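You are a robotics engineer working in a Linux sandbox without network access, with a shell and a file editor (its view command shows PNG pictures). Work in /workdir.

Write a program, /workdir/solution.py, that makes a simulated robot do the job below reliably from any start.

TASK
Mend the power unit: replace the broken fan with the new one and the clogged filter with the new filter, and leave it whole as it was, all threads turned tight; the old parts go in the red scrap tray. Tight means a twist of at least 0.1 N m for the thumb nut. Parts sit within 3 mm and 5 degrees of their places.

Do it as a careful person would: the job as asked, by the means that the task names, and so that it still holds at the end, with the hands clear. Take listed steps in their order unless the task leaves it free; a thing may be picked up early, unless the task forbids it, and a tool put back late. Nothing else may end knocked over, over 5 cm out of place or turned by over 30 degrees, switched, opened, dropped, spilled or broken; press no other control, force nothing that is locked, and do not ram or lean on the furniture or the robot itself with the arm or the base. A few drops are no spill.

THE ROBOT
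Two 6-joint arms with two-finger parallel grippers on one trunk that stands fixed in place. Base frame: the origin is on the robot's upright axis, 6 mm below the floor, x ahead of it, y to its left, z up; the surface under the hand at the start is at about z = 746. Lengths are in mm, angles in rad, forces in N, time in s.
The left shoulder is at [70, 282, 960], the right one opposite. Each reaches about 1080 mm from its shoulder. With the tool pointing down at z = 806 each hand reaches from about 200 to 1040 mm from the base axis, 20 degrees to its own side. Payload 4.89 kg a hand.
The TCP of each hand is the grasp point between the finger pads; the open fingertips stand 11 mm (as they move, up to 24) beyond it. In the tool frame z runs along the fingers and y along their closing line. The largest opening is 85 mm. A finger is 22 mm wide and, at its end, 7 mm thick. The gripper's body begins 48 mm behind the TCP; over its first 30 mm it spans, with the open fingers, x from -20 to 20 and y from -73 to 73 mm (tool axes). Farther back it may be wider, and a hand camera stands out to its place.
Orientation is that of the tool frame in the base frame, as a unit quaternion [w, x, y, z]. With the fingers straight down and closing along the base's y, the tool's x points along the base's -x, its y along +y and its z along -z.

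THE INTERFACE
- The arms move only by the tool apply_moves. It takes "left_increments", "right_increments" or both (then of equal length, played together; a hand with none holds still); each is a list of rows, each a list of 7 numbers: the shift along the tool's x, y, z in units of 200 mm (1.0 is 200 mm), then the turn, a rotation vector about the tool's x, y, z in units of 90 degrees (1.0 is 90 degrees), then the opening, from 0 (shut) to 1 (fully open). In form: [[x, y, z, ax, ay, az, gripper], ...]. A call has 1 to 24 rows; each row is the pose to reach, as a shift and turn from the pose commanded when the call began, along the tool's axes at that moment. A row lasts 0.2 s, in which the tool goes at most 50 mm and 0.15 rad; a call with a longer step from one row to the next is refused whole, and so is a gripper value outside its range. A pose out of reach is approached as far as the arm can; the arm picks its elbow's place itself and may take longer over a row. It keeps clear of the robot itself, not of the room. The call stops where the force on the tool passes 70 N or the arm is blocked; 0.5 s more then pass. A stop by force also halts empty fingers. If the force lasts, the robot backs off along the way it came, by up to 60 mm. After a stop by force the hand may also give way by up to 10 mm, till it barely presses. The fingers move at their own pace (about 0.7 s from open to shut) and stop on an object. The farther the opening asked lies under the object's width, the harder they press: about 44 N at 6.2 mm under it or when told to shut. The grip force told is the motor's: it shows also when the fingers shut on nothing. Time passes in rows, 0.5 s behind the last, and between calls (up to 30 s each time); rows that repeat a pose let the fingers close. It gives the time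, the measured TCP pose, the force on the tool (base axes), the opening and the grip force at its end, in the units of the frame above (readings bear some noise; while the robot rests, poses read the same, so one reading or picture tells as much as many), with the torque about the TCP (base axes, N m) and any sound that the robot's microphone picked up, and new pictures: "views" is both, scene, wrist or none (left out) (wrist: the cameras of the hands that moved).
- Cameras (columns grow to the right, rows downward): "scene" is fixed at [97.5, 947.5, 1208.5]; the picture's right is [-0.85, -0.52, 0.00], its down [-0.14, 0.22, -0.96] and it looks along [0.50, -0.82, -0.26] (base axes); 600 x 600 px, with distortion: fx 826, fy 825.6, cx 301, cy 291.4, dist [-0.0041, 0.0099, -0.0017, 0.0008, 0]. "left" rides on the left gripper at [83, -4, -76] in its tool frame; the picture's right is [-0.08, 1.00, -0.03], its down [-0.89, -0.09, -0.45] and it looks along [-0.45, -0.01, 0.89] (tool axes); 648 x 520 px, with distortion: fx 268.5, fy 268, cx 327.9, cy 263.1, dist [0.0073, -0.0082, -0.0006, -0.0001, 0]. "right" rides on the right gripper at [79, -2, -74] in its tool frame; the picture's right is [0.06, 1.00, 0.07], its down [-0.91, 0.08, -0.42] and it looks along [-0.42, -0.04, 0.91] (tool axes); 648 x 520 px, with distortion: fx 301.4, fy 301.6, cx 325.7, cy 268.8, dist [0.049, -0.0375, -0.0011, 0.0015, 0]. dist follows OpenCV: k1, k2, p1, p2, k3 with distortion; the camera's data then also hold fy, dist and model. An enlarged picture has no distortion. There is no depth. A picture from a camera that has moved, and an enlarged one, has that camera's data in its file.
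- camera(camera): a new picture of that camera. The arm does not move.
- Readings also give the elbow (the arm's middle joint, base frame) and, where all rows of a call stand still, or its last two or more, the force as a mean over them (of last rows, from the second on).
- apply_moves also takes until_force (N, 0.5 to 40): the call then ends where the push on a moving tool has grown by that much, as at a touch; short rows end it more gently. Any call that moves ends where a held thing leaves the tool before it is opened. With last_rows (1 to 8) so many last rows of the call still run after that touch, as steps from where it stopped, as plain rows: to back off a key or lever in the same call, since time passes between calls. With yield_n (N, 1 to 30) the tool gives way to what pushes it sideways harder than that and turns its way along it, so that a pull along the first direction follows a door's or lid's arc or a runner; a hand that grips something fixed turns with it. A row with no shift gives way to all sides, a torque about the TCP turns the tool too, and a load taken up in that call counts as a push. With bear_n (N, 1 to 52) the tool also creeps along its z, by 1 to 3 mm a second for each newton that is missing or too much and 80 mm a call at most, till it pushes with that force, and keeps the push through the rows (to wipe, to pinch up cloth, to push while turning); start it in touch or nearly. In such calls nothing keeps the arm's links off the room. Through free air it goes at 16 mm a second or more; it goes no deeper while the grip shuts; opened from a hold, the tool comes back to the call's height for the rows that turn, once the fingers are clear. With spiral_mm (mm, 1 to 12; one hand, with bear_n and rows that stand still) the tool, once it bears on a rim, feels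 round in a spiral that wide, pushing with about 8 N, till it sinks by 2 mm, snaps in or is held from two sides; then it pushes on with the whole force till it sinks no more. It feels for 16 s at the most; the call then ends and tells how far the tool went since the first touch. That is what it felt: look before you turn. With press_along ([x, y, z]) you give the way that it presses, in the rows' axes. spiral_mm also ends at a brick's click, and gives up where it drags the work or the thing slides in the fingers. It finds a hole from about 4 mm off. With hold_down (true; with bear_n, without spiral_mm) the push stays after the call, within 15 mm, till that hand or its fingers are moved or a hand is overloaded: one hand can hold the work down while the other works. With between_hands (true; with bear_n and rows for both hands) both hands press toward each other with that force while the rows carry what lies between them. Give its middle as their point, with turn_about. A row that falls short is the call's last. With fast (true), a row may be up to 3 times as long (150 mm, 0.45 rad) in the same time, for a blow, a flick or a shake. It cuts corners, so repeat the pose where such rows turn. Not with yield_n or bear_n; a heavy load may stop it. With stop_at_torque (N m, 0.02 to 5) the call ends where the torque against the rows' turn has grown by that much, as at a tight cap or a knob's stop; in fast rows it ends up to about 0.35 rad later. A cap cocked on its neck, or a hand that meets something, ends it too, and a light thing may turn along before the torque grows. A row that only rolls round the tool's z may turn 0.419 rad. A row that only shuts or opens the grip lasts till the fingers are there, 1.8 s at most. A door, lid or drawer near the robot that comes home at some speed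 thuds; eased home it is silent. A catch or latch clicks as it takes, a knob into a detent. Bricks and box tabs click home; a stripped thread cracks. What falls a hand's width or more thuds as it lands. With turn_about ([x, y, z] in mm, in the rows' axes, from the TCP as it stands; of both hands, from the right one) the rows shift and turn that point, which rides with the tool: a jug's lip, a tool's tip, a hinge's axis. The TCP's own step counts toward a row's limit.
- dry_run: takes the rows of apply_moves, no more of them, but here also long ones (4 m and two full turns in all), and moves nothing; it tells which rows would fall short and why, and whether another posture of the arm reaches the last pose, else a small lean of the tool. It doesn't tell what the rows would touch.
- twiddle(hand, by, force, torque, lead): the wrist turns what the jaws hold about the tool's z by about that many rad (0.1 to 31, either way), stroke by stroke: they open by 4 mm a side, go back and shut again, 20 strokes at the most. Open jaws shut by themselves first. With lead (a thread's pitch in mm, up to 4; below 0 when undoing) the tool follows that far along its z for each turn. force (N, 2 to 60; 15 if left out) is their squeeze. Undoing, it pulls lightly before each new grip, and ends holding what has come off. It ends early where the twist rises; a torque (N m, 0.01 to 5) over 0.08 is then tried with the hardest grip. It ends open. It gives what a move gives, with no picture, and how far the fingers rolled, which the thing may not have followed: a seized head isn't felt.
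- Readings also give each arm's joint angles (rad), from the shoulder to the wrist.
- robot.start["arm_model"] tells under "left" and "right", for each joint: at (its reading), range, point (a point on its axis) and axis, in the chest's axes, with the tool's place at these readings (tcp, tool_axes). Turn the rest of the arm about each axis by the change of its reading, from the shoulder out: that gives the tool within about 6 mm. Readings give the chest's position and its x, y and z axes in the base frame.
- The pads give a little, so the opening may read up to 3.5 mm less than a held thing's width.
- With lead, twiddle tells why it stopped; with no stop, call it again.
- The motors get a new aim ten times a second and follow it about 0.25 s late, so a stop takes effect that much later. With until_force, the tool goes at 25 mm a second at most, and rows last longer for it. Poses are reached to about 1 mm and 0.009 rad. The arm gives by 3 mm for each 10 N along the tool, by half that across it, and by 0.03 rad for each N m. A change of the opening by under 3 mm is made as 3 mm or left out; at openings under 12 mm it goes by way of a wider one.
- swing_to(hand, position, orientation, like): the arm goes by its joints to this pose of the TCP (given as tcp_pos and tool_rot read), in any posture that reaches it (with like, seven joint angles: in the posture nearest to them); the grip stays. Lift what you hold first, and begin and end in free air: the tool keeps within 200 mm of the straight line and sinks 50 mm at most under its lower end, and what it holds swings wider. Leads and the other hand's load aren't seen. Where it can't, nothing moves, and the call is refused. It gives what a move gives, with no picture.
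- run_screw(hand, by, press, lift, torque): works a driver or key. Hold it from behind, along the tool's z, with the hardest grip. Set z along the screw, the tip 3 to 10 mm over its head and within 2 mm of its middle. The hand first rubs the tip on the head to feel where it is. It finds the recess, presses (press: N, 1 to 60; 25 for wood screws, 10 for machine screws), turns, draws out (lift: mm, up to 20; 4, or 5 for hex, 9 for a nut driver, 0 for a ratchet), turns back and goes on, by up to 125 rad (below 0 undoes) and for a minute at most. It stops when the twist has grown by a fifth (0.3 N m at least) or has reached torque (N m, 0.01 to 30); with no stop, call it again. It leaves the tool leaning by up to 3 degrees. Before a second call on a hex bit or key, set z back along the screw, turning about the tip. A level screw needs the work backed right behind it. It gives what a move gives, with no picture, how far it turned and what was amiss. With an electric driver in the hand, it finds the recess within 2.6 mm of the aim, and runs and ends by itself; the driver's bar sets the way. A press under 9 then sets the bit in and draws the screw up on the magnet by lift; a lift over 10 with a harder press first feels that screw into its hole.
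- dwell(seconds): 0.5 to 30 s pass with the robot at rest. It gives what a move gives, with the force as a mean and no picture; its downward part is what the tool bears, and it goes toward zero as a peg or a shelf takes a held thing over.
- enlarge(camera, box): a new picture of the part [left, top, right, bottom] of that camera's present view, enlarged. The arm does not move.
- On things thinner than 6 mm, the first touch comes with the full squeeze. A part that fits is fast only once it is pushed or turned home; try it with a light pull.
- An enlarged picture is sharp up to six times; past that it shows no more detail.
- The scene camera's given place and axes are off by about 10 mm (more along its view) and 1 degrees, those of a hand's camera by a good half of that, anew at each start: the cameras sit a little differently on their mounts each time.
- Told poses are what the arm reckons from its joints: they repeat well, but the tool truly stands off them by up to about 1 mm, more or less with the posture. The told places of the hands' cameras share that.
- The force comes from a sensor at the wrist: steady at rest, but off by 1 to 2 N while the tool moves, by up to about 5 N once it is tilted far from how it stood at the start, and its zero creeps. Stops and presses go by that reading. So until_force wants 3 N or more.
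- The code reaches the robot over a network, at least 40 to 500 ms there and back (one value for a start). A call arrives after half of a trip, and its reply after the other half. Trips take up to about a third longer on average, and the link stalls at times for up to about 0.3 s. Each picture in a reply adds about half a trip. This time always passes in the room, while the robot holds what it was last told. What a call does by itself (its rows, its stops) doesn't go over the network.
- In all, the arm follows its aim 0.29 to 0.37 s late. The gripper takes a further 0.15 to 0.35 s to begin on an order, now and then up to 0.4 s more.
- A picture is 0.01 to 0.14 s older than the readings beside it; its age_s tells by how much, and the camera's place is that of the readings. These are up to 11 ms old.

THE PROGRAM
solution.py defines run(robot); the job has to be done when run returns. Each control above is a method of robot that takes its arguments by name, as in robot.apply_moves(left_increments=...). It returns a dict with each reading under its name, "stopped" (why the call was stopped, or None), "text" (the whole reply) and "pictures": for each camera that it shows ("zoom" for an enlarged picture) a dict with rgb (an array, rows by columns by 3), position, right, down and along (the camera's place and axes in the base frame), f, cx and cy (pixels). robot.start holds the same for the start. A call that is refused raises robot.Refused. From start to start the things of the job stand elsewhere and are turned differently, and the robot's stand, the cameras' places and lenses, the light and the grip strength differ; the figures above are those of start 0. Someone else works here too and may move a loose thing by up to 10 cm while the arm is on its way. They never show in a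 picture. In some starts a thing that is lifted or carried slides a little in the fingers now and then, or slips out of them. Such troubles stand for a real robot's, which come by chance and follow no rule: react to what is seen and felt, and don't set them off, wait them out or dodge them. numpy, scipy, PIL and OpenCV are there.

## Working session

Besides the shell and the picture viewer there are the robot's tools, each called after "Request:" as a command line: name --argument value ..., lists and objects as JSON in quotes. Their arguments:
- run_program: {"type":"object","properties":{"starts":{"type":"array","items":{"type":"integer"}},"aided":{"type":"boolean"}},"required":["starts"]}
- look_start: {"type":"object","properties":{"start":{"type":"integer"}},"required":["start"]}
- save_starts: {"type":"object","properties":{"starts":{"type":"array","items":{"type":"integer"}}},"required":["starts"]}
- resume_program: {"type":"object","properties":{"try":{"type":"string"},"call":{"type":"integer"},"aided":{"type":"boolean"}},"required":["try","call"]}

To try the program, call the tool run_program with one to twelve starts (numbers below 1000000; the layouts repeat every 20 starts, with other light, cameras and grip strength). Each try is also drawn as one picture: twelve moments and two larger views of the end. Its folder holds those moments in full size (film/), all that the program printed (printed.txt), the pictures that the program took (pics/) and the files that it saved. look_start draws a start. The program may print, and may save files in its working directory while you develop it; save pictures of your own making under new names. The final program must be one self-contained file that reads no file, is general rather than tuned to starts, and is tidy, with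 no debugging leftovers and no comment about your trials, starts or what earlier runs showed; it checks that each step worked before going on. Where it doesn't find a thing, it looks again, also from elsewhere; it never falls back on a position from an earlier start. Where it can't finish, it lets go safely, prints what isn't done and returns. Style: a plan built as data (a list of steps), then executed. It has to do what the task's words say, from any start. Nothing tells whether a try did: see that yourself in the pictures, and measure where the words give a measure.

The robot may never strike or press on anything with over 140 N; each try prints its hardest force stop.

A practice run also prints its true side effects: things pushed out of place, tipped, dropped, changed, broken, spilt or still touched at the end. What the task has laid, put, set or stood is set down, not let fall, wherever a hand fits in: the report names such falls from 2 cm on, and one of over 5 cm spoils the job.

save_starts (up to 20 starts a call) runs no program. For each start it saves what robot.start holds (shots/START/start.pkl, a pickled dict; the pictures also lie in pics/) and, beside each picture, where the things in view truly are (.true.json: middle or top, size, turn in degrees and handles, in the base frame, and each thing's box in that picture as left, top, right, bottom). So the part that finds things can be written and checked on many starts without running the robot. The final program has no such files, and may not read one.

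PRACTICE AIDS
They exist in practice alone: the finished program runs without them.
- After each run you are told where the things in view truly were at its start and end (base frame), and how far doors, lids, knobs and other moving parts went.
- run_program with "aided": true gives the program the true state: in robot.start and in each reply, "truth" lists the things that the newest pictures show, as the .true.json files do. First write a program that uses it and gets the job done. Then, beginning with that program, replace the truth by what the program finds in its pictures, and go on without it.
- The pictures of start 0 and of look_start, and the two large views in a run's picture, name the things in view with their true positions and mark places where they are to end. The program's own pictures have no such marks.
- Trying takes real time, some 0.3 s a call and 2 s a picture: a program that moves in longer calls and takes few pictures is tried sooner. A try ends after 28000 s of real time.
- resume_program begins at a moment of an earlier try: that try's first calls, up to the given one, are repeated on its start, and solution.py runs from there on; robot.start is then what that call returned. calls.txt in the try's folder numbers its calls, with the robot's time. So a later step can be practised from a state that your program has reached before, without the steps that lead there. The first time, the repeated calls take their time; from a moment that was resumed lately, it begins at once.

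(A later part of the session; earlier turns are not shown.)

```bash
cd /workdir; python3 -c "
import json,pickle
for s in [0,20,40,1000,2,22,42,1002,77777,17]:
    T={}
    for c in ['scene','left','right']:
        for t in json.load(open(f'shots/{s}/pics/000_{c}.true.json'))['things']:
            if 'centre' in t and t['name'] in ('new fan','new filter','filter rest','vented power unit'): T[(t['name'],tuple(t['centre']))]=t
    d=pickle.load(open(f'shots/{s}/start.pkl','rb'))
    print('---',s,d['left_tcp_pos'],d['right_tcp_pos'],d['pictures']['scene']['position'], [round(d['pictures'][c]['f']) for c in ['scene','left','right']])
    for k,t in sorted(T.items()): print('  ',k[0].ljust(20),t['centre'],t.get('size'),t.get('yaw'),t.get('tilt'))
"
mkdir -p dev; cat > dev/base.py <<'EOF'
import numpy as np, pickle, cv2
from scipy.spatial.transform import Rotation as Rot
DOWN=np.array([[-1,0,0],[0,1,0],[0,0,-1.]])
def Rz(a): return Rot.from_rotvec([0,0,a]).as_matrix()
def Ry(a): return Rot.from_rotvec([0,a,0]).as_matrix()
def Rx(a): return Rot.from_rotvec([a,0,0]).as_matrix()
def qm(q): return Rot.from_quat([q[1],q[2],q[3],q[0]]).as_matrix()
class H:
    def __init__(s,robot,name):
        s.r=robot; s.n=name; s.upd(robot.start); s.p=s.mp.copy(); s.R=s.mR.copy(); s.g=min(1,s.w/85)
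    def upd(s,d):
        n=s.n; s.d=d
        s.mp=np.array(d[n+'_tcp_pos']); s.mR=qm(d[n+'_tool_rot']); s.w=d[n+'_grip_width']; s.F=np.array(d[n+'_contact_force'])
    def go(s,p=None,R=None,g=None,step=45,hold=0,**kw):
        p=s.p if p is None else np.array(p,float); R=s.R if R is None else R; g=s.g if g is None else g/85
        while True:
            dp=s.R.T@(p-s.p); rv=Rot.from_matrix(s.R.T@R).as_rotvec()
            n=max(1,int(np.ceil(max(np.linalg.norm(dp)/step,np.linalg.norm(rv)/0.14))))
            m=min(n,24-hold)
            rows=[list(dp*k/n/200)+list(rv*k/n/(np.pi/2))+[g] for k in range(1,m+1)]
            rows+= [rows[-1]]*hold
            d=s.r.apply_moves(**{s.n+'_increments':[[float(x) for x in r] for r in rows]},**kw)
            s.upd(d); s.g=g
            s.p=s.p+s.R@dp*m/n; s.R=s.R@Rot.from_rotvec(rv*m/n).as_matrix()
            if d['stopped']:
                print('STOP',d['stopped']); s.p=s.mp.copy(); s.R=s.mR.copy(); return d
            if m==n: return d
    def st(s,tag=''):
        n=s.n;d=s.d
        print(tag,'t',d['clock'],'cmd',s.p.round(1),'meas',s.mp,'drot',np.degrees(Rot.from_matrix(s.mR@s.R.T).as_rotvec()).round(2),'F',s.F,'T',d[n+'_torque'],'w',s.w,'gf',d[n+'_grip_force'])
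def proj(pic,P):
    P=np.array(P,float)-pic['position']; z=P@pic['along']
    return np.array([pic['cx']+pic['f']*(P@pic['right'])/z,pic['cy']+pic.get('fy',pic['f'])*(P@pic['down'])/z]),z
def zoom(robot,cam,pic,P,half):
    uv,z=proj(pic,P); h=half*pic['f']/z
    Hh,W=pic['rgb'].shape[:2]
    b=[int(max(0,uv[0]-h)),int(max(0,uv[1]-h)),int(min(W,uv[0]+h)),int(min(Hh,uv[1]+h))]
    d=robot.enlarge(camera=cam,box=b)
    return d
def find(tr,name): return [t for t in tr if t['name']==name and 'centre' in t]
EOF
cat dev/base.py > solution.py; cat >> solution.py <<'EOF'
def run(robot):
    tr=robot.start['truth']
    print(type(tr), str(tr)[:300])
    if isinstance(tr,dict): tr=tr['things']
    h=H(robot,'right')
    g=np.array(find(tr,'fan guard')[0]['centre'])
    d=h.go(g+[-30,0,110],DOWN,views='wrist'); print(d['text']); print(d.keys())
    pic=d['pictures']['right']
    d=zoom(robot,'right',pic,g,80); print(d['text']); print({k:(v if k!='rgb' else v.shape) for k,v in d['pictures']['zoom'].items()})
    L=np.array(find(tr,'leaflet')[0]['centre'])
    d=h.go(L+[-200,0,140],Ry(-0.6)@DOWN,views='wrist');pic=d['pictures']['right']
    d=zoom(robot,'right',pic,L+[-30,0,0],250);print({k:(v if k!='rgb' else v.shape) for k,v in d['pictures']['zoom'].items()})
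    d=h.go(g+[0,0,110],DOWN)
    d=h.go(g+[0,0,50],DOWN,views='wrist');pic=d['pictures']['right']; h.st()
    d=zoom(robot,'right',pic,g,50)
    h.go(g+[0,0,110],DOWN)
    for n in ['new fan','new filter']:
        c=np.array(find(tr,n)[0]['centre'])
        h.go([c[0],c[1],g[2]+110],DOWN)
        d=h.go(c+[20,0,70],DOWN,views='wrist');pic=d['pictures']['right']; h.st()
        d=zoom(robot,'right',pic,c,45)
        h.go([c[0],c[1],g[2]+110],DOWN)
EOF
```

```text
--- 0 [672.8, 328.1, 1027.7] [576.1, -203.9, 1024.5] [  97.5  947.5 1208.5] [826, 268, 301]
   filter rest          [925.0, -253.0, 764.0] [36.0, 36.0, 11.0] 143.0 90
   new fan              [715.0, -201.0, 755.0] [47.0, 47.0, 19.0] -3.0 0
   new filter           [873.0, -230.0, 750.0] [47.0, 47.0, 7.0] -102.0 0
   vented power unit    [864.0, 1.0, 795.0] [123.0, 88.0, 97.0] -115.0 0
--- 20 [510.9, 230.9, 1087.9] [517.0, -217.2, 1088.7] [ 409.3 -541.4 1458.2] [701, 245, 261]
   new fan              [715.0, -201.0, 755.0] [47.0, 47.0, 19.0] -3.0 0
   new filter           [873.0, -230.0, 750.0] [47.0, 47.0, 7.0] -102.0 0
--- 40 [640.8, 275.8, 1082.3] [579.5, -317.7, 1079.5] [  70.9  870.8 1147.6] [834, 228, 268]
   new fan              [715.0, -201.0, 755.0] [47.0, 47.0, 19.0] -3.0 0
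   new filter           [873.0, -230.0, 750.0] [47.0, 47.0, 7.0] -102.0 0
--- 1000 [599.0, 270.3, 1024.4] [581.4, -242.6, 1073.3] [ 329.6  674.  1112.3] [706, 250, 238]
   new fan              [715.0, -201.0, 755.0] [47.0, 47.0, 19.0] -3.0 0
   new filter           [873.0, -230.0, 750.0] [47.0, 47.0, 7.0] -102.0 0
--- 2 [536.9, 161.3, 1014.3] [616.6, -300.5, 1053.1] [ 382.   724.9 1096.1] [680, 205, 257]
   filter rest          [774.0, -248.0, 745.0] [39.0, 39.0, 12.0] -138.0 0
   new fan              [668.0, -236.0, 748.0] [47.0, 47.0, 19.0] 141.0 0
   new filter           [754.0, -226.0, 752.0] [47.0, 47.0, 8.0] -113.0 17
   vented power unit    [671.0, 12.0, 788.0] [125.0, 89.0, 98.0] -85.0 0
--- 22 [539.0, 260.5, 1052.7] [565.6, -294.7, 1105.7] [ 491.3  649.7 1347.7] [675, 206, 244]
   filter rest          [774.0, -248.0, 745.0] [39.0, 39.0, 12.0] -138.0 0
   new fan              [668.0, -236.0, 748.0] [47.0, 47.0, 19.0] 141.0 0
   new filter           [754.0, -226.0, 752.0] [47.0, 47.0, 8.0] -113.0 17
   vented power unit    [671.0, 12.0, 788.0] [125.0, 89.0, 98.0] -85.0 0
--- 42 [567.5, 265.7, 1077.0] [518.6, -212.1, 1036.3] [ 462.6  -52.4 1692.8] [751, 216, 236]
   filter rest          [774.0, -248.0, 745.0] [39.0, 39.0, 12.0] -138.0 0
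   new fan              [668.0, -236.0, 748.0] [47.0, 47.0, 19.0] 141.0 0
   new filter           [754.0, -226.0, 752.0] [47.0, 47.0, 8.0] -113.0 17
   vented power unit    [671.0, 12.0, 788.0] [125.0, 89.0, 98.0] -85.0 0
--- 1002 [535.4, 165.8, 1104.9] [642.8, -358.7, 1060.4] [ 326.5  699.4 1099.7] [644, 260, 263]
   filter rest          [774.0, -248.0, 745.0] [39.0, 39.0, 12.0] -138.0 0
   new fan              [668.0, -236.0, 748.0] [47.0, 47.0, 19.0] 141.0 0
   new filter           [754.0, -226.0, 752.0] [47.0, 47.0, 8.0] -113.0 17
   vented power unit    [671.0, 12.0, 788.0] [125.0, 89.0, 98.0] -85.0 0
--- 77777 [656.4, 220.1, 1020.5] [512.9, -225.5, 1070.4] [ 495.   -98.4 1702. ] [794, 233, 291]
   filter rest          [813.0, -178.0, 752.0] [36.0, 36.0, 13.0] -136.0 0
   new fan              [714.0, -176.0, 755.0] [49.0, 49.0, 19.0] 18.0 0
   new filter           [836.0, -196.0, 759.0] [49.0, 49.0, 8.0] -118.0 18
   vented power unit    [723.0, -56.0, 796.0] [128.0, 91.0, 101.0] -99.0 0
--- 17 [572.7, 174.3, 1028.8] [541.5, -257.8, 1021.7] [ 589.7 -173.  1711. ] [752, 243, 247]
   filter rest          [813.0, -178.0, 752.0] [36.0, 36.0, 13.0] -136.0 0
   new fan              [714.0, -176.0, 755.0] [49.0, 49.0, 19.0] 18.0 0
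   new filter           [836.0, -196.0, 759.0] [49.0, 49.0, 8.0] -118.0 18
   vented power unit    [723.0, -56.0, 796.0] [128.0, 91.0, 101.0] -99.0 0
```

Request:
run_program --starts '[7]' --aided true

```text
start 7: the program ran to its end; ended at 19 s after 16 calls; force stops 0; side effects: none; picture: runs/003_start7/film.png
truly, at the start (base frame, mm): new fan middle [450.0, 112.0, 747.0], turned -17.0 degrees; new filter middle [499.0, 6.0, 751.0], turned -62.0 degrees; fan guard middle [575.0, 220.0, 823.0], turned -63.0 degrees; thumb nut middle [550.0, 228.0, 834.0], turned -63.0 degrees; thumb nut middle [600.0, 212.0, 835.0], turned 179.0 degrees; broken fan middle [575.0, 220.0, 803.0], turned -63.0 degrees; clogged filter middle [575.0, 220.0, 816.0], turned -63.0 degrees; red scrap tray top [578.0, 392.0, 742.0], turned 105.0 degrees; red scrap tray middle [578.0, 392.0, 751.0], turned -75.0 degrees; filter rest middle [487.0, 31.0, 743.0], turned -19.0 degrees; vented power unit middle [585.0, 199.0, 787.0], turned -63.0 degrees; blue data lead middle [527.0, 657.0, 740.0]; leaflet middle [818.0, 235.0, 869.0], turned -86.0 degrees; blue plug middle [604.0, 728.0, 742.0], turned -44.0 degrees; blue plug middle [558.0, 731.0, 742.0], turned -33.0 degrees
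truly, at the end (base frame, mm): new fan middle [450.0, 112.0, 747.0], turned -17.0 degrees; new filter middle [499.0, 6.0, 751.0], turned -62.0 degrees; fan guard middle [575.0, 220.0, 823.0], turned -63.0 degrees; thumb nut middle [550.0, 228.0, 834.0], turned -63.0 degrees; thumb nut middle [600.0, 212.0, 835.0], turned 179.0 degrees; broken fan middle [575.0, 220.0, 803.0], turned -63.0 degrees; clogged filter middle [575.0, 220.0, 816.0], turned -63.0 degrees; red scrap tray top [578.0, 392.0, 742.0], turned 105.0 degrees; filter rest middle [487.0, 31.0, 743.0], turned -19.0 degrees; vented power unit middle [585.0, 199.0, 787.0], turned -63.0 degrees; red scrap tray middle [578.0, 392.0, 751.0], turned -75.0 degrees; blue data lead middle [527.0, 657.0, 740.0]; leaflet middle [818.0, 235.0, 869.0], turned -86.0 degrees; blue plug middle [604.0, 728.0, 742.0], turned -44.0 degrees; blue plug middle [558.0, 731.0, 742.0], turned -33.0 degrees
<class 'list'> [{'name': 'new fan', 'centre': [450.0, 112.0, 747.0], 'size': [47.0, 47.0, 19.0], 'yaw': -17.0, 'tilt': 0, 'foot_top_z': [737.0, 756.0]}, {'name': 'new filter', 'centre': [499.0, 6.0, 751.0], 'size': [47.0, 47.0, 8.0], 'yaw': -62.0, 'tilt': 25, 'foot_top_z': [737.0, 765.0]}, {'name': 'fan guard', 'c
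clock: 2.8
left_tcp_pos: [618.2, 473.8, 1083.5]
left_tool_rot: [0.0, 0.0, 1.0, 0.0]
left_contact_force: [0.0, 0.1, -0.3]
left_torque: [-0.03, 0.0, 0.01]
left_grip_width: 85.3
left_grip_force: 0.0
left_joint angles: [-0.337, 0.133, 0.0, 1.58, 1.714, 1.571, -0.339]
left_elbow: [116.0, 431.9, 1380.9]
right_tcp_pos: [545.2, 219.9, 933.4]
right_tool_rot: [0.0, 0.0, 1.0, 0.0]
right_contact_force: [-0.1, -0.2, 0.3]
right_torque: [0.05, -0.03, 0.0]
right_grip_width: 85.3
right_grip_force: 0.0
right_joint angles: [0.754, 0.808, 0.0, 0.962, 1.772, 1.571, 0.754]
right_elbow: [279.1, -204.1, 1253.1]
right joints allow a turn about the tool's z of: [2.269, -3.665]
chest position: [0.1, -0.0, 960.0]
chest axes: [[1.0, 0.0, 0.0], [0.0, 1.0, 0.0], [0.0, 0.0, 1.0]]
dict_keys(['stopped', 'text', 'clock', 'left_tcp_pos', 'left_tool_rot', 'left_contact_force', 'left_torque', 'left_grip_width', 'left_grip_force', 'left_joint angles', 'left_elbow', 'right_tcp_pos', 'right_tool_rot', 'right_contact_force', 'right_torque', 'right_grip_width', 'right_grip_force', 'right_joint angles', 'right_elbow', "right joints allow a turn about the tool's z of", 'chest position', 'chest axes', 'truth', 'pictures'])
2.61 times; it has an f, cx and cy of its own
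{'position': array([ 468.6,  224.7, 1010. ]), 'right': array([-0.021 ,  0.9958, -0.0891]), 'down': array([0.863 , 0.0631, 0.5013]), 'along': array([ 0.5048, -0.0664, -0.8607]), 'f': 698.4, 'cx': 295.1, 'cy': 267.4, 'age_s': 0.023, 'rgb': (520, 648, 3)}
{'position': array([ 512. ,  239.3, 1029.8]), 'right': array([ 0.0302,  0.9957, -0.0876]), 'down': array([0.4338, 0.0658, 0.8986]), 'along': array([ 0.9005, -0.0651, -0.43  ]), 'f': 329.8, 'cx': 306.7, 'cy': 285.9, 'age_s': 0.033, 'rgb': (520, 648, 3)}
 t 8.7 cmd [575. 220. 873.] meas [575.  219.9 872.6] drot [ 0.   -0.23  0.11] F [-0.3  0.2 -0.3] T [-0.02, -0.03, 0.02] w 85.3 gf 0.0
 t 12.9 cmd [470. 112. 817.] meas [470.1 112.4 816.6] drot [ 0.   -0.23  0.23] F [0.  0.  0.6] T [-0.01, 0.02, 0.01] w 85.3 gf 0.1
 t 17.1 cmd [519.   6. 821.] meas [519.4   6.4 820.8] drot [ 0.   -0.23  0.23] F [0.  0.  0.4] T [0.01, -0.01, 0.02] w 85.3 gf 0.1
```

```bash
cd /workdir; ls runs runs/003_start7 runs/003_start7/*/; cat runs/003_start7/calls.txt | cut -c1-200 | head -8; cat > dev/mont.py <<'EOF'
import sys
from PIL import Image, ImageDraw
def mont(files,out,cols=2,scale=1.0):
    ims=[Image.open(f).convert('RGB') for f in files]
    w=int(max(i.width for i in ims)*scale); h=int(max(i.height for i in ims)*scale)
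    rows=(len(ims)+cols-1)//cols
    W=Image.new('RGB',(w*cols,h*rows))
    for k,(im,f) in enumerate(zip(ims,files)):
        im=im.resize((int(im.width*scale),int(im.height*scale)),Image.LANCZOS)
        ImageDraw.Draw(im).text((3,3),'/'.join(f.split('/')[-3:])[-40:],fill=(255,255,0))
        W.paste(im,((k%cols)*w,(k//cols)*h))
    W.save(out)
if __name__=='__main__': mont(sys.argv[4:],sys.argv[1],int(sys.argv[2]),float(sys.argv[3]))
EOF
python3 dev/mont.py /tmp/m.png 2 1 runs/003_start7/pics/*zoom*.png $(ls runs/003_start7/pics/*right*.png | tail -3 | head -1)
```

```text
runs:
003_start7

runs/003_start7:
calls.txt
film
film.png
pics
printed.txt
solution.py

runs/003_start7/film/:
00_0s.png
01_0s.png
02_8s.png
03_8s.png
04_8s.png
05_13s.png
06_13s.png
07_19s.png
08_19s.png
09_19s.png
10_19s.png
11_19s.png

runs/003_start7/pics/:
000_left.json
000_left.png
000_right.json
000_right.png
000_scene.json
000_scene.png
001_right.json
001_right.png
002_zoom.json
002_zoom.png
003_right.json
003_right.png
004_zoom.json
004_zoom.png
007_right.json
007_right.png
008_zoom.json
008_zoom.png
011_right.json
011_right.png
013_zoom.json
013_zoom.png
016_right.json
016_right.png
017_zoom.json
017_zoom.png
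1 2.8 s apply_moves
2 3.0 s enlarge
3 4.7 s apply_moves
4 4.9 s enlarge
5 7.6 s apply_moves
6 8.7 s apply_moves
7 8.9 s enlarge
8 10.1 s apply_moves
```

View /tmp/m.png

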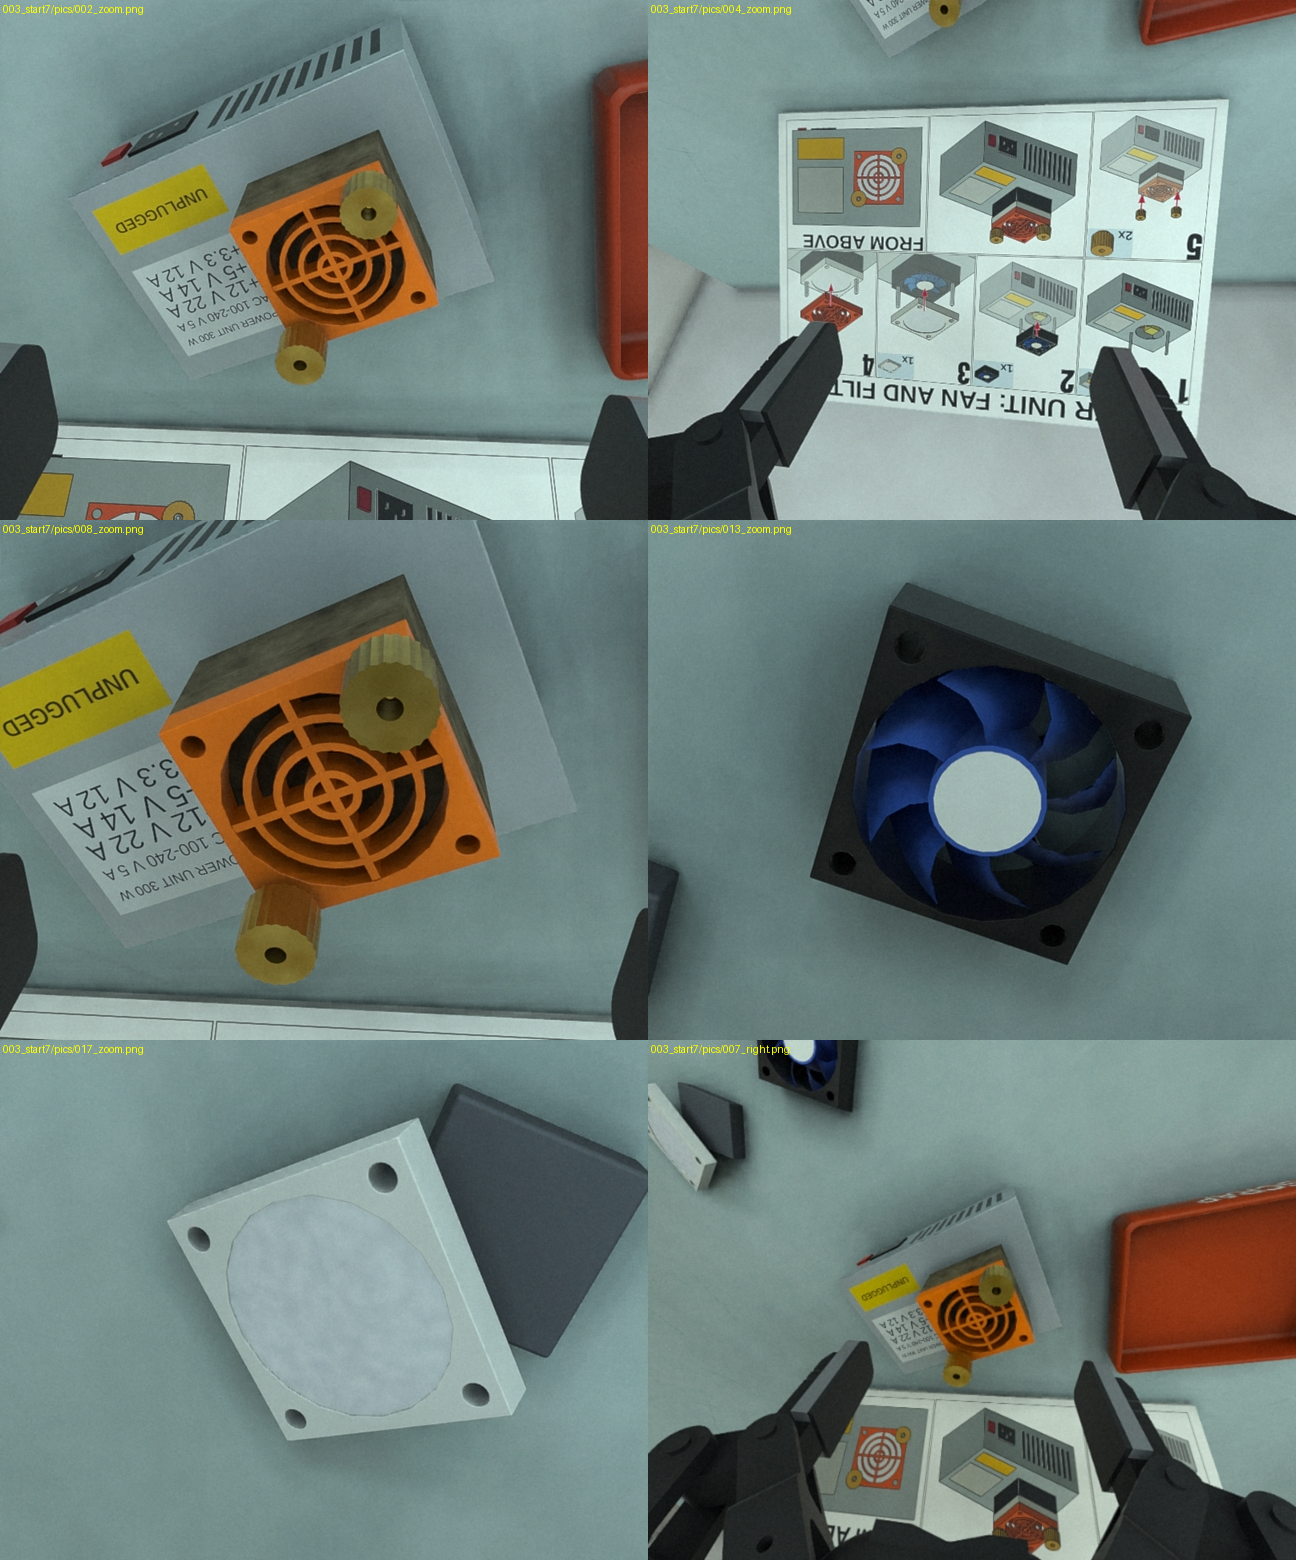

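```bash
cd /workdir; cat dev/base.py > solution.py; cat >> solution.py <<'EOF'
def extra(d):
    return ' | '.join(l for l in d['text'].split('\n') if not any(l.startswith(k) for k in ('left_','right_','chest','clock')))
def run(robot):
    tr=robot.start['truth']
    n='left'; h=H(robot,n)
    G=find(tr,'fan guard')[0]; g=np.array(G['centre']); table=find(tr,'new fan')[0]['foot_top_z'][0]
    nuts=find(tr,'thumb nut')
    spot=np.array([g[0]-120,g[1]+30,table])
    h.go([spot[0],spot[1],950],DOWN)
    for w in (85,60,47,15,0):
        h.go(spot+[0,0,32],g=w,hold=4); h.st('above')
        d=h.go(spot+[0,0,5],step=1.5,until_force=4); h.st('touch %d tip=%.1f'%(w,h.mp[2]-table)); print(extra(d))
    h.go([spot[0],spot[1],950],DOWN,g=35)
    for k,N in enumerate(nuts):
        c=np.array(N['centre']); z0=N['foot_top_z'][0]
        h.go([c[0],c[1],950],DOWN,g=35)
        d=h.go([c[0],c[1],z0+24+2.5],DOWN,views='wrist'); h.st('at nut'); pic=d['pictures'][n]
        zoom(robot,n,pic,c,25)
        for i in range(4):
            d=robot.twiddle(hand=n,by=-31,lead=-0.7,force=25); h.upd(d); h.st('tw'); print(extra(d)); print([k for k in d.keys() if not k.startswith(('left_','right_'))])
            if d[n+'_grip_force']>3: break
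        h.p=h.mp.copy(); h.R=h.mR.copy(); h.g=12/85
        d=robot.camera(camera=n); print(find(d['truth'],'thumb nut'))
        d=h.go(h.p+[0,0,15],step=4,views='wrist'); h.st('lift'); pic=d['pictures'][n]
        zoom(robot,n,pic,h.p+[0,0,-25],25)
        h.go([c[0],c[1],950],DOWN)
        s=spot+[0,60*k-60,0]
        h.go([s[0],s[1],950]); h.go(s+[0,0,35]); d=h.go(s+[0,0,15],step=1.5,until_force=4); h.st('down'); print(extra(d))
        h.go(g=35,hold=3); h.go([s[0],s[1],950])
    yaw=np.radians((G['yaw']+45)%90-45)
    T=np.array(find(tr,'red scrap tray')[0]['centre'])
    for name,dst,dep in (('fan guard',spot+[0,80,0],5.5),('clogged filter',np.array([T[0],T[1]+30,table+4]),5.5),('broken fan',np.array([T[0],T[1]-30,table+4]),14)):
        P=find(tr,name)[0]; top=P['foot_top_z'][1]; hh=top-P['foot_top_z'][0]
        h.go([g[0],g[1],950],Rz(yaw)@DOWN,g=65)
        d=h.go([g[0]+30,g[1],top+50],views='wrist'); zoom(robot,n,d['pictures'][n],[g[0],g[1],top+5],40)
        h.go([g[0],g[1],top+50])
        h.go([g[0],g[1],top+21-dep]); d=h.go(g=43,hold=4,views='wrist'); h.st('grip '+name); zoom(robot,n,d['pictures'][n],[g[0],g[1],top],40)
        d=h.go(h.p+[0,0,50],step=5,views='wrist'); h.st('lift'); print(extra(d)); print(find(d['truth'],name))
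        h.go([g[0],g[1],950]); h.go([dst[0],dst[1],950]); h.go(dst+[0,0,21-dep+hh+8]); d=h.go(h.p+[0,0,-15],step=1.5,until_force=4); h.st('down'); print(extra(d))
        h.go(g=56,hold=3); h.go([dst[0],dst[1],950])
    top=P['foot_top_z'][0]
    h.go([g[0],g[1],950],g=85)
    d=h.go([g[0],g[1],top+70],views='wrist'); zoom(robot,n,d['pictures'][n],[g[0],g[1],top+20],45)
    c=nuts[0]['centre']; zoom(robot,n,d['pictures'][n],c,10)
EOF
```

```text
(no output)
```

Request:
run_program --starts '[1]' --aided true

```text
start 1: the program ran to its end; ended at 485 s after 88 calls; force stops 0; side effects: none; picture: runs/004_start1/film.png
truly, at the start (base frame, mm): new fan middle [680.0, -201.0, 741.0], turned 22.0 degrees; new filter middle [574.0, -182.0, 735.0], turned -107.0 degrees; fan guard middle [601.0, 16.0, 817.0], turned -85.0 degrees; thumb nut middle [580.0, 33.0, 828.0], turned -85.0 degrees; thumb nut middle [621.0, -1.0, 829.0], turned -136.0 degrees; broken fan middle [601.0, 16.0, 796.0], turned -85.0 degrees; clogged filter middle [601.0, 16.0, 809.0], turned -85.0 degrees; red scrap tray top [598.0, 179.0, 735.0], turned 46.0 degrees; red scrap tray middle [598.0, 179.0, 744.0], turned -134.0 degrees; vented power unit middle [602.0, -6.0, 780.0], turned -85.0 degrees; filter rest middle [546.0, -228.0, 737.0], turned -93.0 degrees; leaflet middle [834.0, 70.0, 856.0], turned -105.0 degrees; blue plug middle [749.0, 350.0, 736.0], turned -78.0 degrees; blue data lead middle [702.0, 428.0, 734.0]
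truly, at the end (base frame, mm): new fan middle [680.0, -201.0, 741.0], turned 22.0 degrees; new filter middle [574.0, -182.0, 735.0], turned -107.0 degrees; fan guard middle [481.0, 126.0, 735.0], turned -84.0 degrees; thumb nut middle [480.0, -15.0, 738.0], turned 112.0 degrees; thumb nut middle [481.0, 46.0, 738.0], turned -136.0 degrees; broken fan middle [596.0, 149.0, 744.0], turned -85.0 degrees; clogged filter middle [596.0, 208.0, 739.0], turned -84.0 degrees; red scrap tray top [598.0, 179.0, 735.0], turned 46.0 degrees; vented power unit middle [601.0, -6.0, 780.0], turned -84.0 degrees; red scrap tray middle [598.0, 179.0, 744.0], turned -134.0 degrees; leaflet middle [834.0, 70.0, 856.0], turned -105.0 degrees; filter rest middle [546.0, -228.0, 737.0], turned -93.0 degrees; blue plug middle [749.0, 350.0, 736.0], turned -78.0 degrees; blue data lead middle [702.0, 428.0, 734.0]
was asked; the commanded pose now lies on the row's line, as far along as the tool got
down t 437.5 cmd [480.6 126.1 754.3] meas [480.6 126.1 754.3] drot [0. 0. 0.] F [ 0.5  0.3 -0.2] T [-0.04, 0.07, 0.03] w 47.4 gf 19.0
left joints allow a turn about the tool's z of: [3.491, -2.618] | stopped in row 9 (left hand): the force on the tool changed by as much as was asked; the commanded pose now lies on the row's line, as far along as the tool got
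grip clogged filter t 448.7 cmd [601.   16.  828.5] meas [601.6  16.  827.9] drot [0.34 0.13 0.04] F [-0.4  0.7  0.1] T [-0.08, -0.08, 0.02] w 47.7 gf 18.7
lift t 451.6 cmd [601.   16.  878.5] meas [601.6  15.3 878.2] drot [0.34 0.13 0.04] F [ 0.   0.4 -0.7] T [-0.07, 0.01, -0.01] w 47.7 gf 19.4
left joints allow a turn about the tool's z of: [3.491, -2.443]
[{'name': 'clogged filter', 'centre': [600.0, 15.0, 860.0], 'size': [47.0, 47.0, 8.0], 'yaw': -84.0, 'tilt': 0, 'foot_top_z': [856.0, 864.0]}]
STOP stopped in row 8 (left hand): the force on the tool changed by as much as was asked; the commanded pose now lies on the row's line, as far along as the tool got
down t 458.3 cmd [597.7 208.5 757.2] meas [597.7 208.5 757.2] drot [0. 0. 0.] F [-0.5  0.   1. ] T [-0.04, -0.06, 0.03] w 47.7 gf 18.9
left joints allow a turn about the tool's z of: [3.142, -2.793] | stopped in row 8 (left hand): the force on the tool changed by as much as was asked; the commanded pose now lies on the row's line, as far along as the tool got
grip broken fan t 469.1 cmd [601.  16. 813.] meas [601.6  17.  813.6] drot [-0.    0.11  0.04] F [-0.1  0.1 -0.1] T [-0.03, -0.01, 0.02] w 47.4 gf 19.3
lift t 472.1 cmd [601.  16. 863.] meas [601.2  17.  863.9] drot [-0.01  0.23  0.16] F [ 0.   0.3 -0.9] T [-0.03, 0.0, -0.02] w 47.4 gf 18.9
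left joints allow a turn about the tool's z of: [3.491, -2.443]
[{'name': 'broken fan', 'centre': [600.0, 17.0, 846.0], 'size': [47.0, 47.0, 19.0], 'yaw': -84.0, 'tilt': 0, 'foot_top_z': [837.0, 856.0]}]
STOP stopped in row 5 (left hand): the force on the tool changed by as much as was asked; the commanded pose now lies on the row's line, as far along as the tool got
down t 477.8 cmd [597.6 149.6 766.3] meas [597.6 149.6 766.3] drot [0. 0. 0.] F [0.  0.8 0.4] T [-0.09, 0.02, 0.02] w 47.4 gf 18.9
left joints allow a turn about the tool's z of: [3.316, -2.618] | stopped in row 5 (left hand): the force on the tool changed by as much as was asked; the commanded pose now lies on the row's line, as far along as the tool got
```

```bash
cd /workdir; grep -v '^STOP' runs/004_start1/printed.txt | grep -v "^left joints allow[^|]*| stopped in" | grep -v "^\['stopped" | head -48 | cut -c1-420; grep "^\['stopped" runs/004_start1/printed.txt | sort -u; ls runs/004_start1/pics/*zoom*png | wc -l; python3 dev/mont.py /tmp/m.png 4 0.7 runs/004_start1/pics/*zoom*.png
```

```text
above t 4.1 cmd [481.  46. 763.] meas [480.4  45.8 762.8] drot [ 0.   -0.11  0.11] F [-0.2 -0.1  0.1] T [0.03, -0.03, 0.02] w 85.1 gf 0.0
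touch 85 tip=11.5 t 8.0 cmd [480.9  45.6 742.5] meas [480.9  45.6 742.5] drot [0. 0. 0.] F [-0.2 -0.5  1. ] T [0.06, 0.0, 0.03] w 85.1 gf 0.2
above t 9.7 cmd [481.  46. 763.] meas [480.7  46.6 763.1] drot [0. 0. 0.] F [-0.3 -0.5 -0.4] T [0.07, -0.03, -0.02] w 60.5 gf 0.0
touch 60 tip=19.7 t 12.5 cmd [480.9  45.8 750.7] meas [480.9  45.8 750.7] drot [0. 0. 0.] F [-0.2 -0.3  1. ] T [0.04, -0.05, 0.0] w 60.5 gf 0.2
above t 14.2 cmd [481.  46. 763.] meas [480.9  46.3 762.9] drot [-0.11 -0.   -0.  ] F [ 0.   0.3 -0.2] T [-0.05, 0.0, 0.01] w 47.4 gf 0.1
touch 47 tip=22.1 t 16.6 cmd [480.9  46.3 753.1] meas [480.9  46.3 753.1] drot [0. 0. 0.] F [ 0.  -0.4  1. ] T [0.09, 0.01, 0.01] w 47.4 gf 0.1
above t 18.2 cmd [481.  46. 763.] meas [481.2  46.3 762.7] drot [0. 0. 0.] F [-0.1  0.1 -0.4] T [0.01, -0.03, 0.0] w 15.4 gf 0.0
touch 15 tip=24.8 t 20.3 cmd [481.1  45.9 755.8] meas [481.1  45.9 755.8] drot [0. 0. 0.] F [-0.2  0.5  0.5] T [-0.03, -0.03, 0.01] w 15.4 gf 0.1
above t 22.0 cmd [481.  46. 763.] meas [481.4  45.9 762.9] drot [0. 0. 0.] F [-0.3  0.  -0.1] T [0.01, -0.04, -0.02] w 0.0 gf 30.7
touch 0 tip=24.6 t 24.1 cmd [481.5  45.8 755.6] meas [481.5  45.8 755.6] drot [0. 0. 0.] F [ 0.2 -0.2  0.1] T [0.04, 0.04, 0.01] w 0.0 gf 30.6
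at nut t 28.4 cmd [580.   33.  847.5] meas [579.8  32.9 847.6] drot [ 0.   -0.11  0.11] F [0.  0.3 0.2] T [-0.06, 0.02, 0.02] w 34.9 gf 0.1
tw t 94.5 cmd [580.   33.  847.5] meas [580.4  32.9 849.2] drot [ -0.57   0.29 129.94] F [-0.2 -0.2 -0.2] T [0.07, -0.02, 0.01] w 22.7 gf 0.0
fingers rolled: -14.835 | strokes: 6
tw t 169.2 cmd [580.   33.  847.5] meas [579.6  32.8 851.6] drot [ -0.72  -0.57 130.2 ] F [-0.3 -0.1 -0.3] T [0.01, -0.03, 0.0] w 23.7 gf 0.0
fingers rolled: -15.708 | strokes: 6
tw t 227.4 cmd [580.   33.  847.5] meas [578.8  33.4 859.2] drot [  0.43  -0.43 129.84] F [ 0.2  0.1 -0.5] T [0.0, 0.04, -0.01] w 14.1 gf 39.3
fingers rolled: -12.566 | strokes: 5 | stopped: it has come off its thread and is still held
[{'name': 'thumb nut', 'centre': [579.0, 33.0, 837.0], 'size': [15.0, 15.0, 14.0], 'yaw': -118.0, 'tilt': 0, 'foot_top_z': [830.0, 845.0]}, {'name': 'thumb nut', 'centre': [620.0, 0.0, 829.0], 'size': [15.0, 15.0, 14.0], 'yaw': -135.0, 'tilt': 0, 'foot_top_z': [822.0, 836.0]}]
lift t 229.1 cmd [578.8  33.4 874.2] meas [579.   33.8 873.6] drot [0. 0. 0.] F [ 0.1 -0.2 -0.8] T [0.05, 0.01, -0.01] w 14.1 gf 20.8
down t 238.4 cmd [481.5 -14.6 759.8] meas [481.5 -14.6 759.8] drot [0. 0. 0.] F [ 0.2 -0.1  0.2] T [-0.01, 0.01, 0.03] w 14.1 gf 21.0
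at nut t 244.9 cmd [621.   -1.  848.5] meas [620.8  -1.  849.2] drot [ 0.11  0.11 -0.23] F [-0.1  0.3  0.5] T [-0.04, -0.04, 0.04] w 35.2 gf 0.0
tw t 312.4 cmd [621.   -1.  848.5] meas [ 6.210e+02 -8.000e-01  8.508e+02] drot [ -0.57  -0.43 130.1 ] F [ 0.1  0.4 -0.2] T [-0.08, 0.01, -0.02] w 22.7 gf 0.1
fingers rolled: -14.835 | strokes: 6
tw t 374.7 cmd [621.   -1.  848.5] meas [ 6.207e+02 -4.000e-01  8.518e+02] drot [  0.69  -0.41 119.49] F [-0.2 -0.1 -0.5] T [0.02, -0.06, 0.01] w 22.7 gf 0.0
fingers rolled: -12.392 | strokes: 5
tw t 406.4 cmd [621.   -1.  848.5] meas [ 6.208e+02 -4.000e-01  8.583e+02] drot [  0.72   0.   129.84] F [-0.2  0.2 -0.7] T [-0.02, -0.03, 0.0] w 14.7 gf 39.7
fingers rolled: -6.458 | strokes: 3 | stopped: it has come off its thread and is still held
[{'name': 'thumb nut', 'centre': [480.0, -15.0, 738.0], 'size': [15.0, 15.0, 14.0], 'yaw': 112.0, 'tilt': 0, 'foot_top_z': [731.0, 745.0]}, {'name': 'thumb nut', 'centre': [620.0, 0.0, 838.0], 'size': [15.0, 15.0, 14.0], 'yaw': -7.0, 'tilt': 1, 'foot_top_z': [830.0, 845.0]}]
lift t 408.0 cmd [ 6.208e+02 -4.000e-01  8.733e+02] meas [ 6.208e+02 -3.000e-01  8.733e+02] drot [ 0.06 -0.15 -0.  ] F [-0.3  0.8 -1. ] T [-0.12, -0.07, 0.0] w 15.4 gf 20.9
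down t 417.6 cmd [481.6  46.2 758.8] meas [481.6  46.2 758.8] drot [0. 0. 0.] F [ 0.4  0.4 -0.2] T [-0.04, 0.04, 0.03] w 15.4 gf 20.9
grip fan guard t 427.7 cmd [601.   16.  836.5] meas [599.8  15.8 836.5] drot [-0.11 -0.12 -0.07] F [-0.3  0.4  0. ] T [-0.05, -0.07, 0.0] w 47.4 gf 19.1
lift t 430.8 cmd [601.   16.  886.5] meas [600.3  16.2 886.9] drot [-0.1  -0.23 -0.07] F [ 0.3  0.1 -0.9] T [-0.03, 0.05, 0.01] w 47.4 gf 19.2
left joints allow a turn about the tool's z of: [3.491, -2.443]
[{'name': 'fan guard', 'centre': [601.0, 16.0, 867.0], 'size': [47.0, 47.0, 8.0], 'yaw': -84.0, 'tilt': 0, 'foot_top_z': [863.0, 871.0]}]
down t 437.5 cmd [480.6 126.1 754.3] meas [480.6 126.1 754.3] drot [0. 0. 0.] F [ 0.5  0.3 -0.2] T [-0.04, 0.07, 0.03] w 47.4 gf 19.0
grip clogged filter t 448.7 cmd [601.   16.  828.5] meas [601.6  16.  827.9] drot [0.34 0.13 0.04] F [-0.4  0.7  0.1] T [-0.08, -0.08, 0.02] w 47.7 gf 18.7
lift t 451.6 cmd [601.   16.  878.5] meas [601.6  15.3 878.2] drot [0.34 0.13 0.04] F [ 0.   0.4 -0.7] T [-0.07, 0.01, -0.01] w 47.7 gf 19.4
left joints allow a turn about the tool's z of: [3.491, -2.443]
[{'name': 'clogged filter', 'centre': [600.0, 15.0, 860.0], 'size': [47.0, 47.0, 8.0], 'yaw': -84.0, 'tilt': 0, 'foot_top_z': [856.0, 864.0]}]
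down t 458.3 cmd [597.7 208.5 757.2] meas [597.7 208.5 757.2] drot [0. 0. 0.] F [-0.5  0.   1. ] T [-0.04, -0.06, 0.03] w 47.7 gf 18.9
grip broken fan t 469.1 cmd [601.  16. 813.] meas [601.6  17.  813.6] drot [-0.    0.11  0.04] F [-0.1  0.1 -0.1] T [-0.03, -0.01, 0.02] w 47.4 gf 19.3
lift t 472.1 cmd [601.  16. 863.] meas [601.2  17.  863.9] drot [-0.01  0.23  0.16] F [ 0.   0.3 -0.9] T [-0.03, 0.0, -0.02] w 47.4 gf 18.9
left joints allow a turn about the tool's z of: [3.491, -2.443]
[{'name': 'broken fan', 'centre': [600.0, 17.0, 846.0], 'size': [47.0, 47.0, 19.0], 'yaw': -84.0, 'tilt': 0, 'foot_top_z': [837.0, 856.0]}]
down t 477.8 cmd [597.6 149.6 766.3] meas [597.6 149.6 766.3] drot [0. 0. 0.] F [0.  0.8 0.4] T [-0.09, 0.02, 0.02] w 47.4 gf 18.9
['stopped', 'text', 'clock', 'chest position', 'chest axes', 'fingers rolled', 'strokes', 'truth', 'pictures']
12
```

View /tmp/m.png

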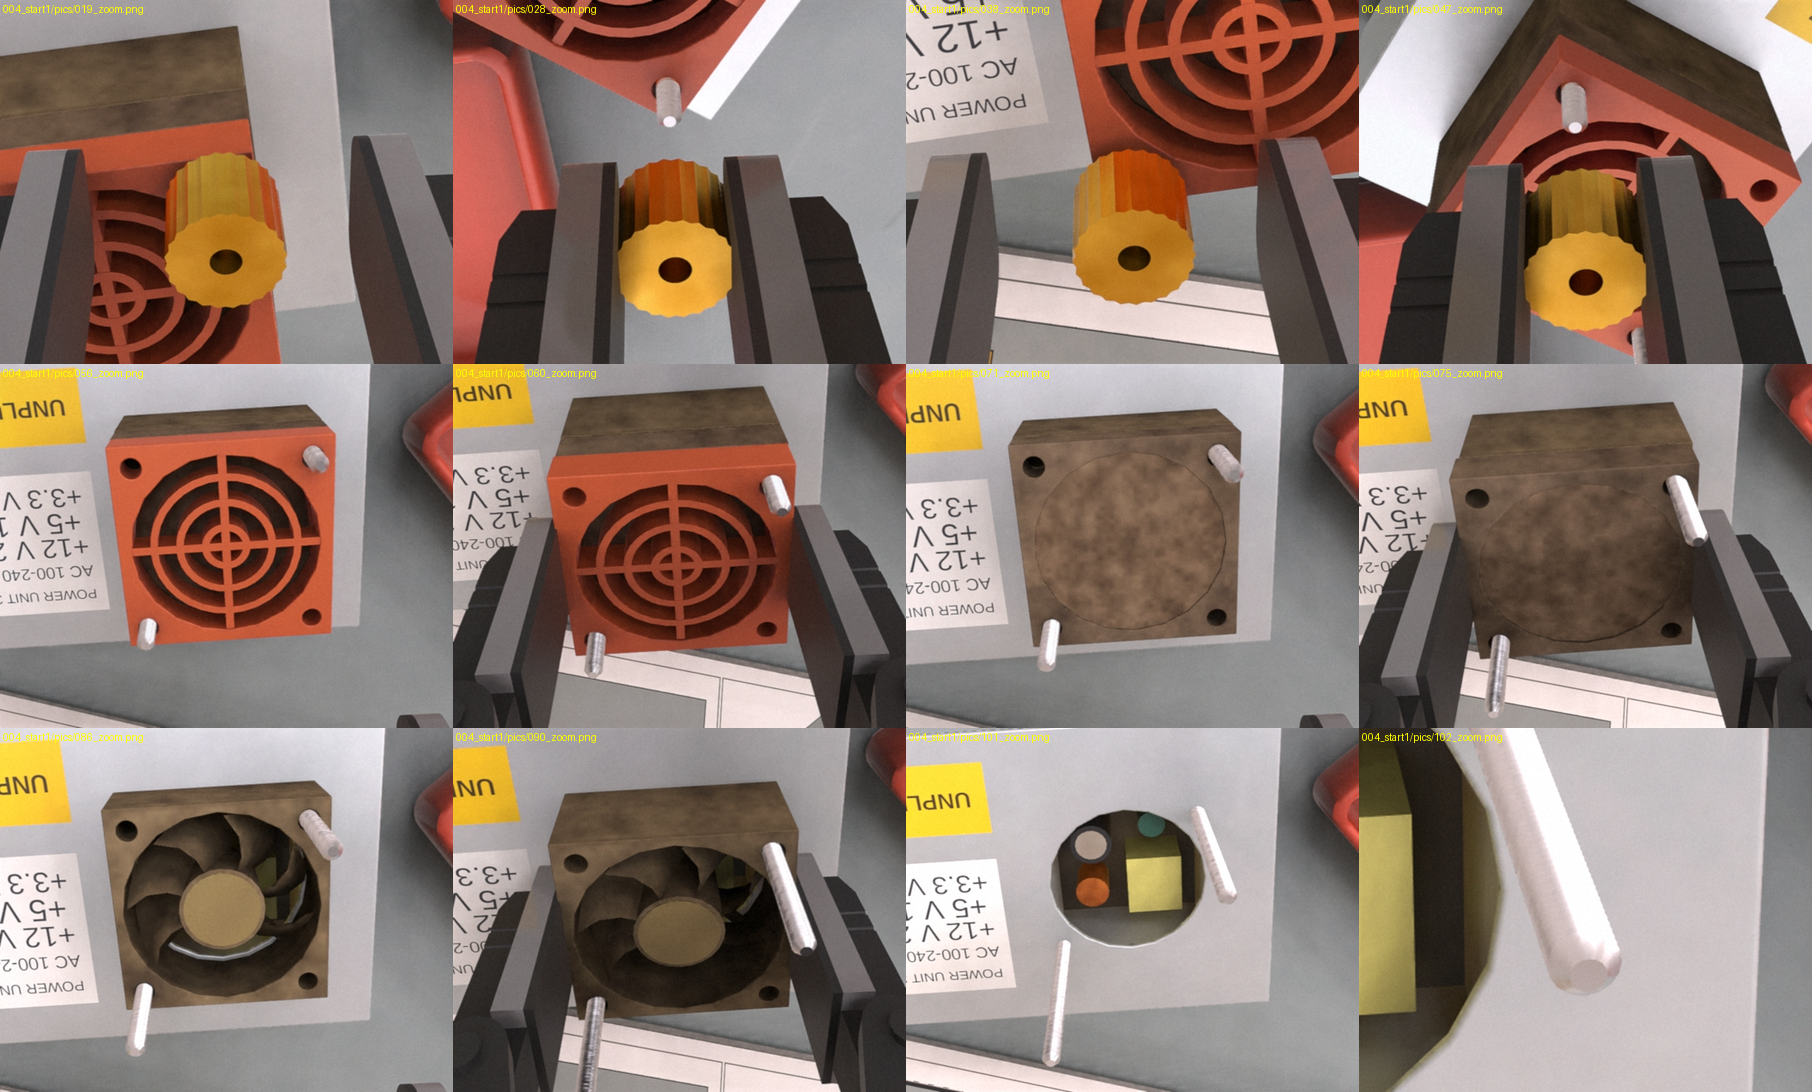

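```bash
cd /workdir
python3 -c "
import pickle
for s in range(0,20,4):
    d=pickle.load(open(f'shots/{s}/start.pkl','rb')); print(d['chest position'],d['arm_model']['left']['point'][0],d['arm_model']['right']['point'][0], d['left_tool_rot'])
"
cat dev/base.py > solution.py; cat >> solution.py <<'EOF'
import time
def extra(d):
    return ' | '.join(l for l in d['text'].split('\n') if not any(l.startswith(k) for k in ('left_','right_','chest','clock')))
def run(robot):
    t0=time.time()
    tr=robot.start['truth']
    n='right'; h=H(robot,n)
    G=find(tr,'fan guard')[0]; g=np.array(G['centre']); table=find(tr,'new fan')[0]['foot_top_z'][0]
    N=sorted(find(tr,'thumb nut'),key=lambda t:t['centre'][0])[-1]
    c=np.array(N['centre']); z0=N['foot_top_z'][0]
    h.go([c[0]-60,c[1]-30,900],DOWN,g=35)
    for dx in (0,4,8,12,20):
        dp=h.R.T@(np.array([c[0]+dx,c[1],z0+27])-h.p)
        d=robot.dry_run(right_increments=[[float(x) for x in dp/200]+[0,0,0,0.4]]); print(dx,d['text'][:400])
    h.go([c[0]-15,c[1]-7,z0+45]); 
    d=h.go([c[0],c[1],z0+24+3],DOWN); h.st('at nut'); print(d['right_joint angles'],extra(d))
    for i in range(4):
        d=robot.twiddle(hand=n,by=-31,lead=-1.0,force=15); h.upd(d); h.st('tw'); print(extra(d),d['right_joint angles'],time.time()-t0)
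        print(find(robot.camera(camera=n)['truth'],'thumb nut'))
        if d[n+'_grip_force']>3: break
    h.p=h.mp.copy(); h.R=h.mR.copy(); h.g=12/85
    d=h.go(h.p+[0,0,4],step=4); h.st('lift')
    d=h.go(R=DOWN); h.st('turned')
    d=h.go(h.p+[0,0,-12],step=1,until_force=4); h.st('down')
    print(find(robot.camera(camera=n)['truth'],'thumb nut'))
    for i in range(5):
        d=robot.twiddle(hand=n,by=31,lead=1.0,force=15,torque=0.15); h.upd(d); h.st('tw'); print(extra(d),time.time()-t0)
        t=robot.camera(camera=n)['truth']; print(find(t,'thumb nut'),find(t,'vented power unit'))
        if d['stopped']: break
    h.p=h.mp.copy(); h.R=h.mR.copy()
    h.go(g=35,hold=3); h.go(h.p+[-5,-3,20]); h.go(h.p+[-50,-30,20])
EOF
```

```text
[-0.1, 0.0, 960.0] [60.0, 420.0, 0.0] [60.0, -420.0, 0.0] [0.0, 0.001, 1.0, 0.0]
[0.0, 0.1, 960.1] [60.0, 420.0, 0.0] [60.0, -420.0, 0.0] [0.0, 0.0, 1.0, 0.0]
[-0.0, 0.2, 960.1] [60.0, 420.0, 0.0] [60.0, -420.0, 0.0] [0.0, 0.0, 1.0, 0.0]
[-0.0, 0.0, 959.9] [60.0, 420.0, 0.0] [60.0, -420.0, 0.0] [-0.001, 0.0, 1.0, 0.0]
[-0.1, -0.0, 960.0] [60.0, 420.0, 0.0] [60.0, -420.0, 0.0] [0.0, 0.0, 1.0, 0.001]
```

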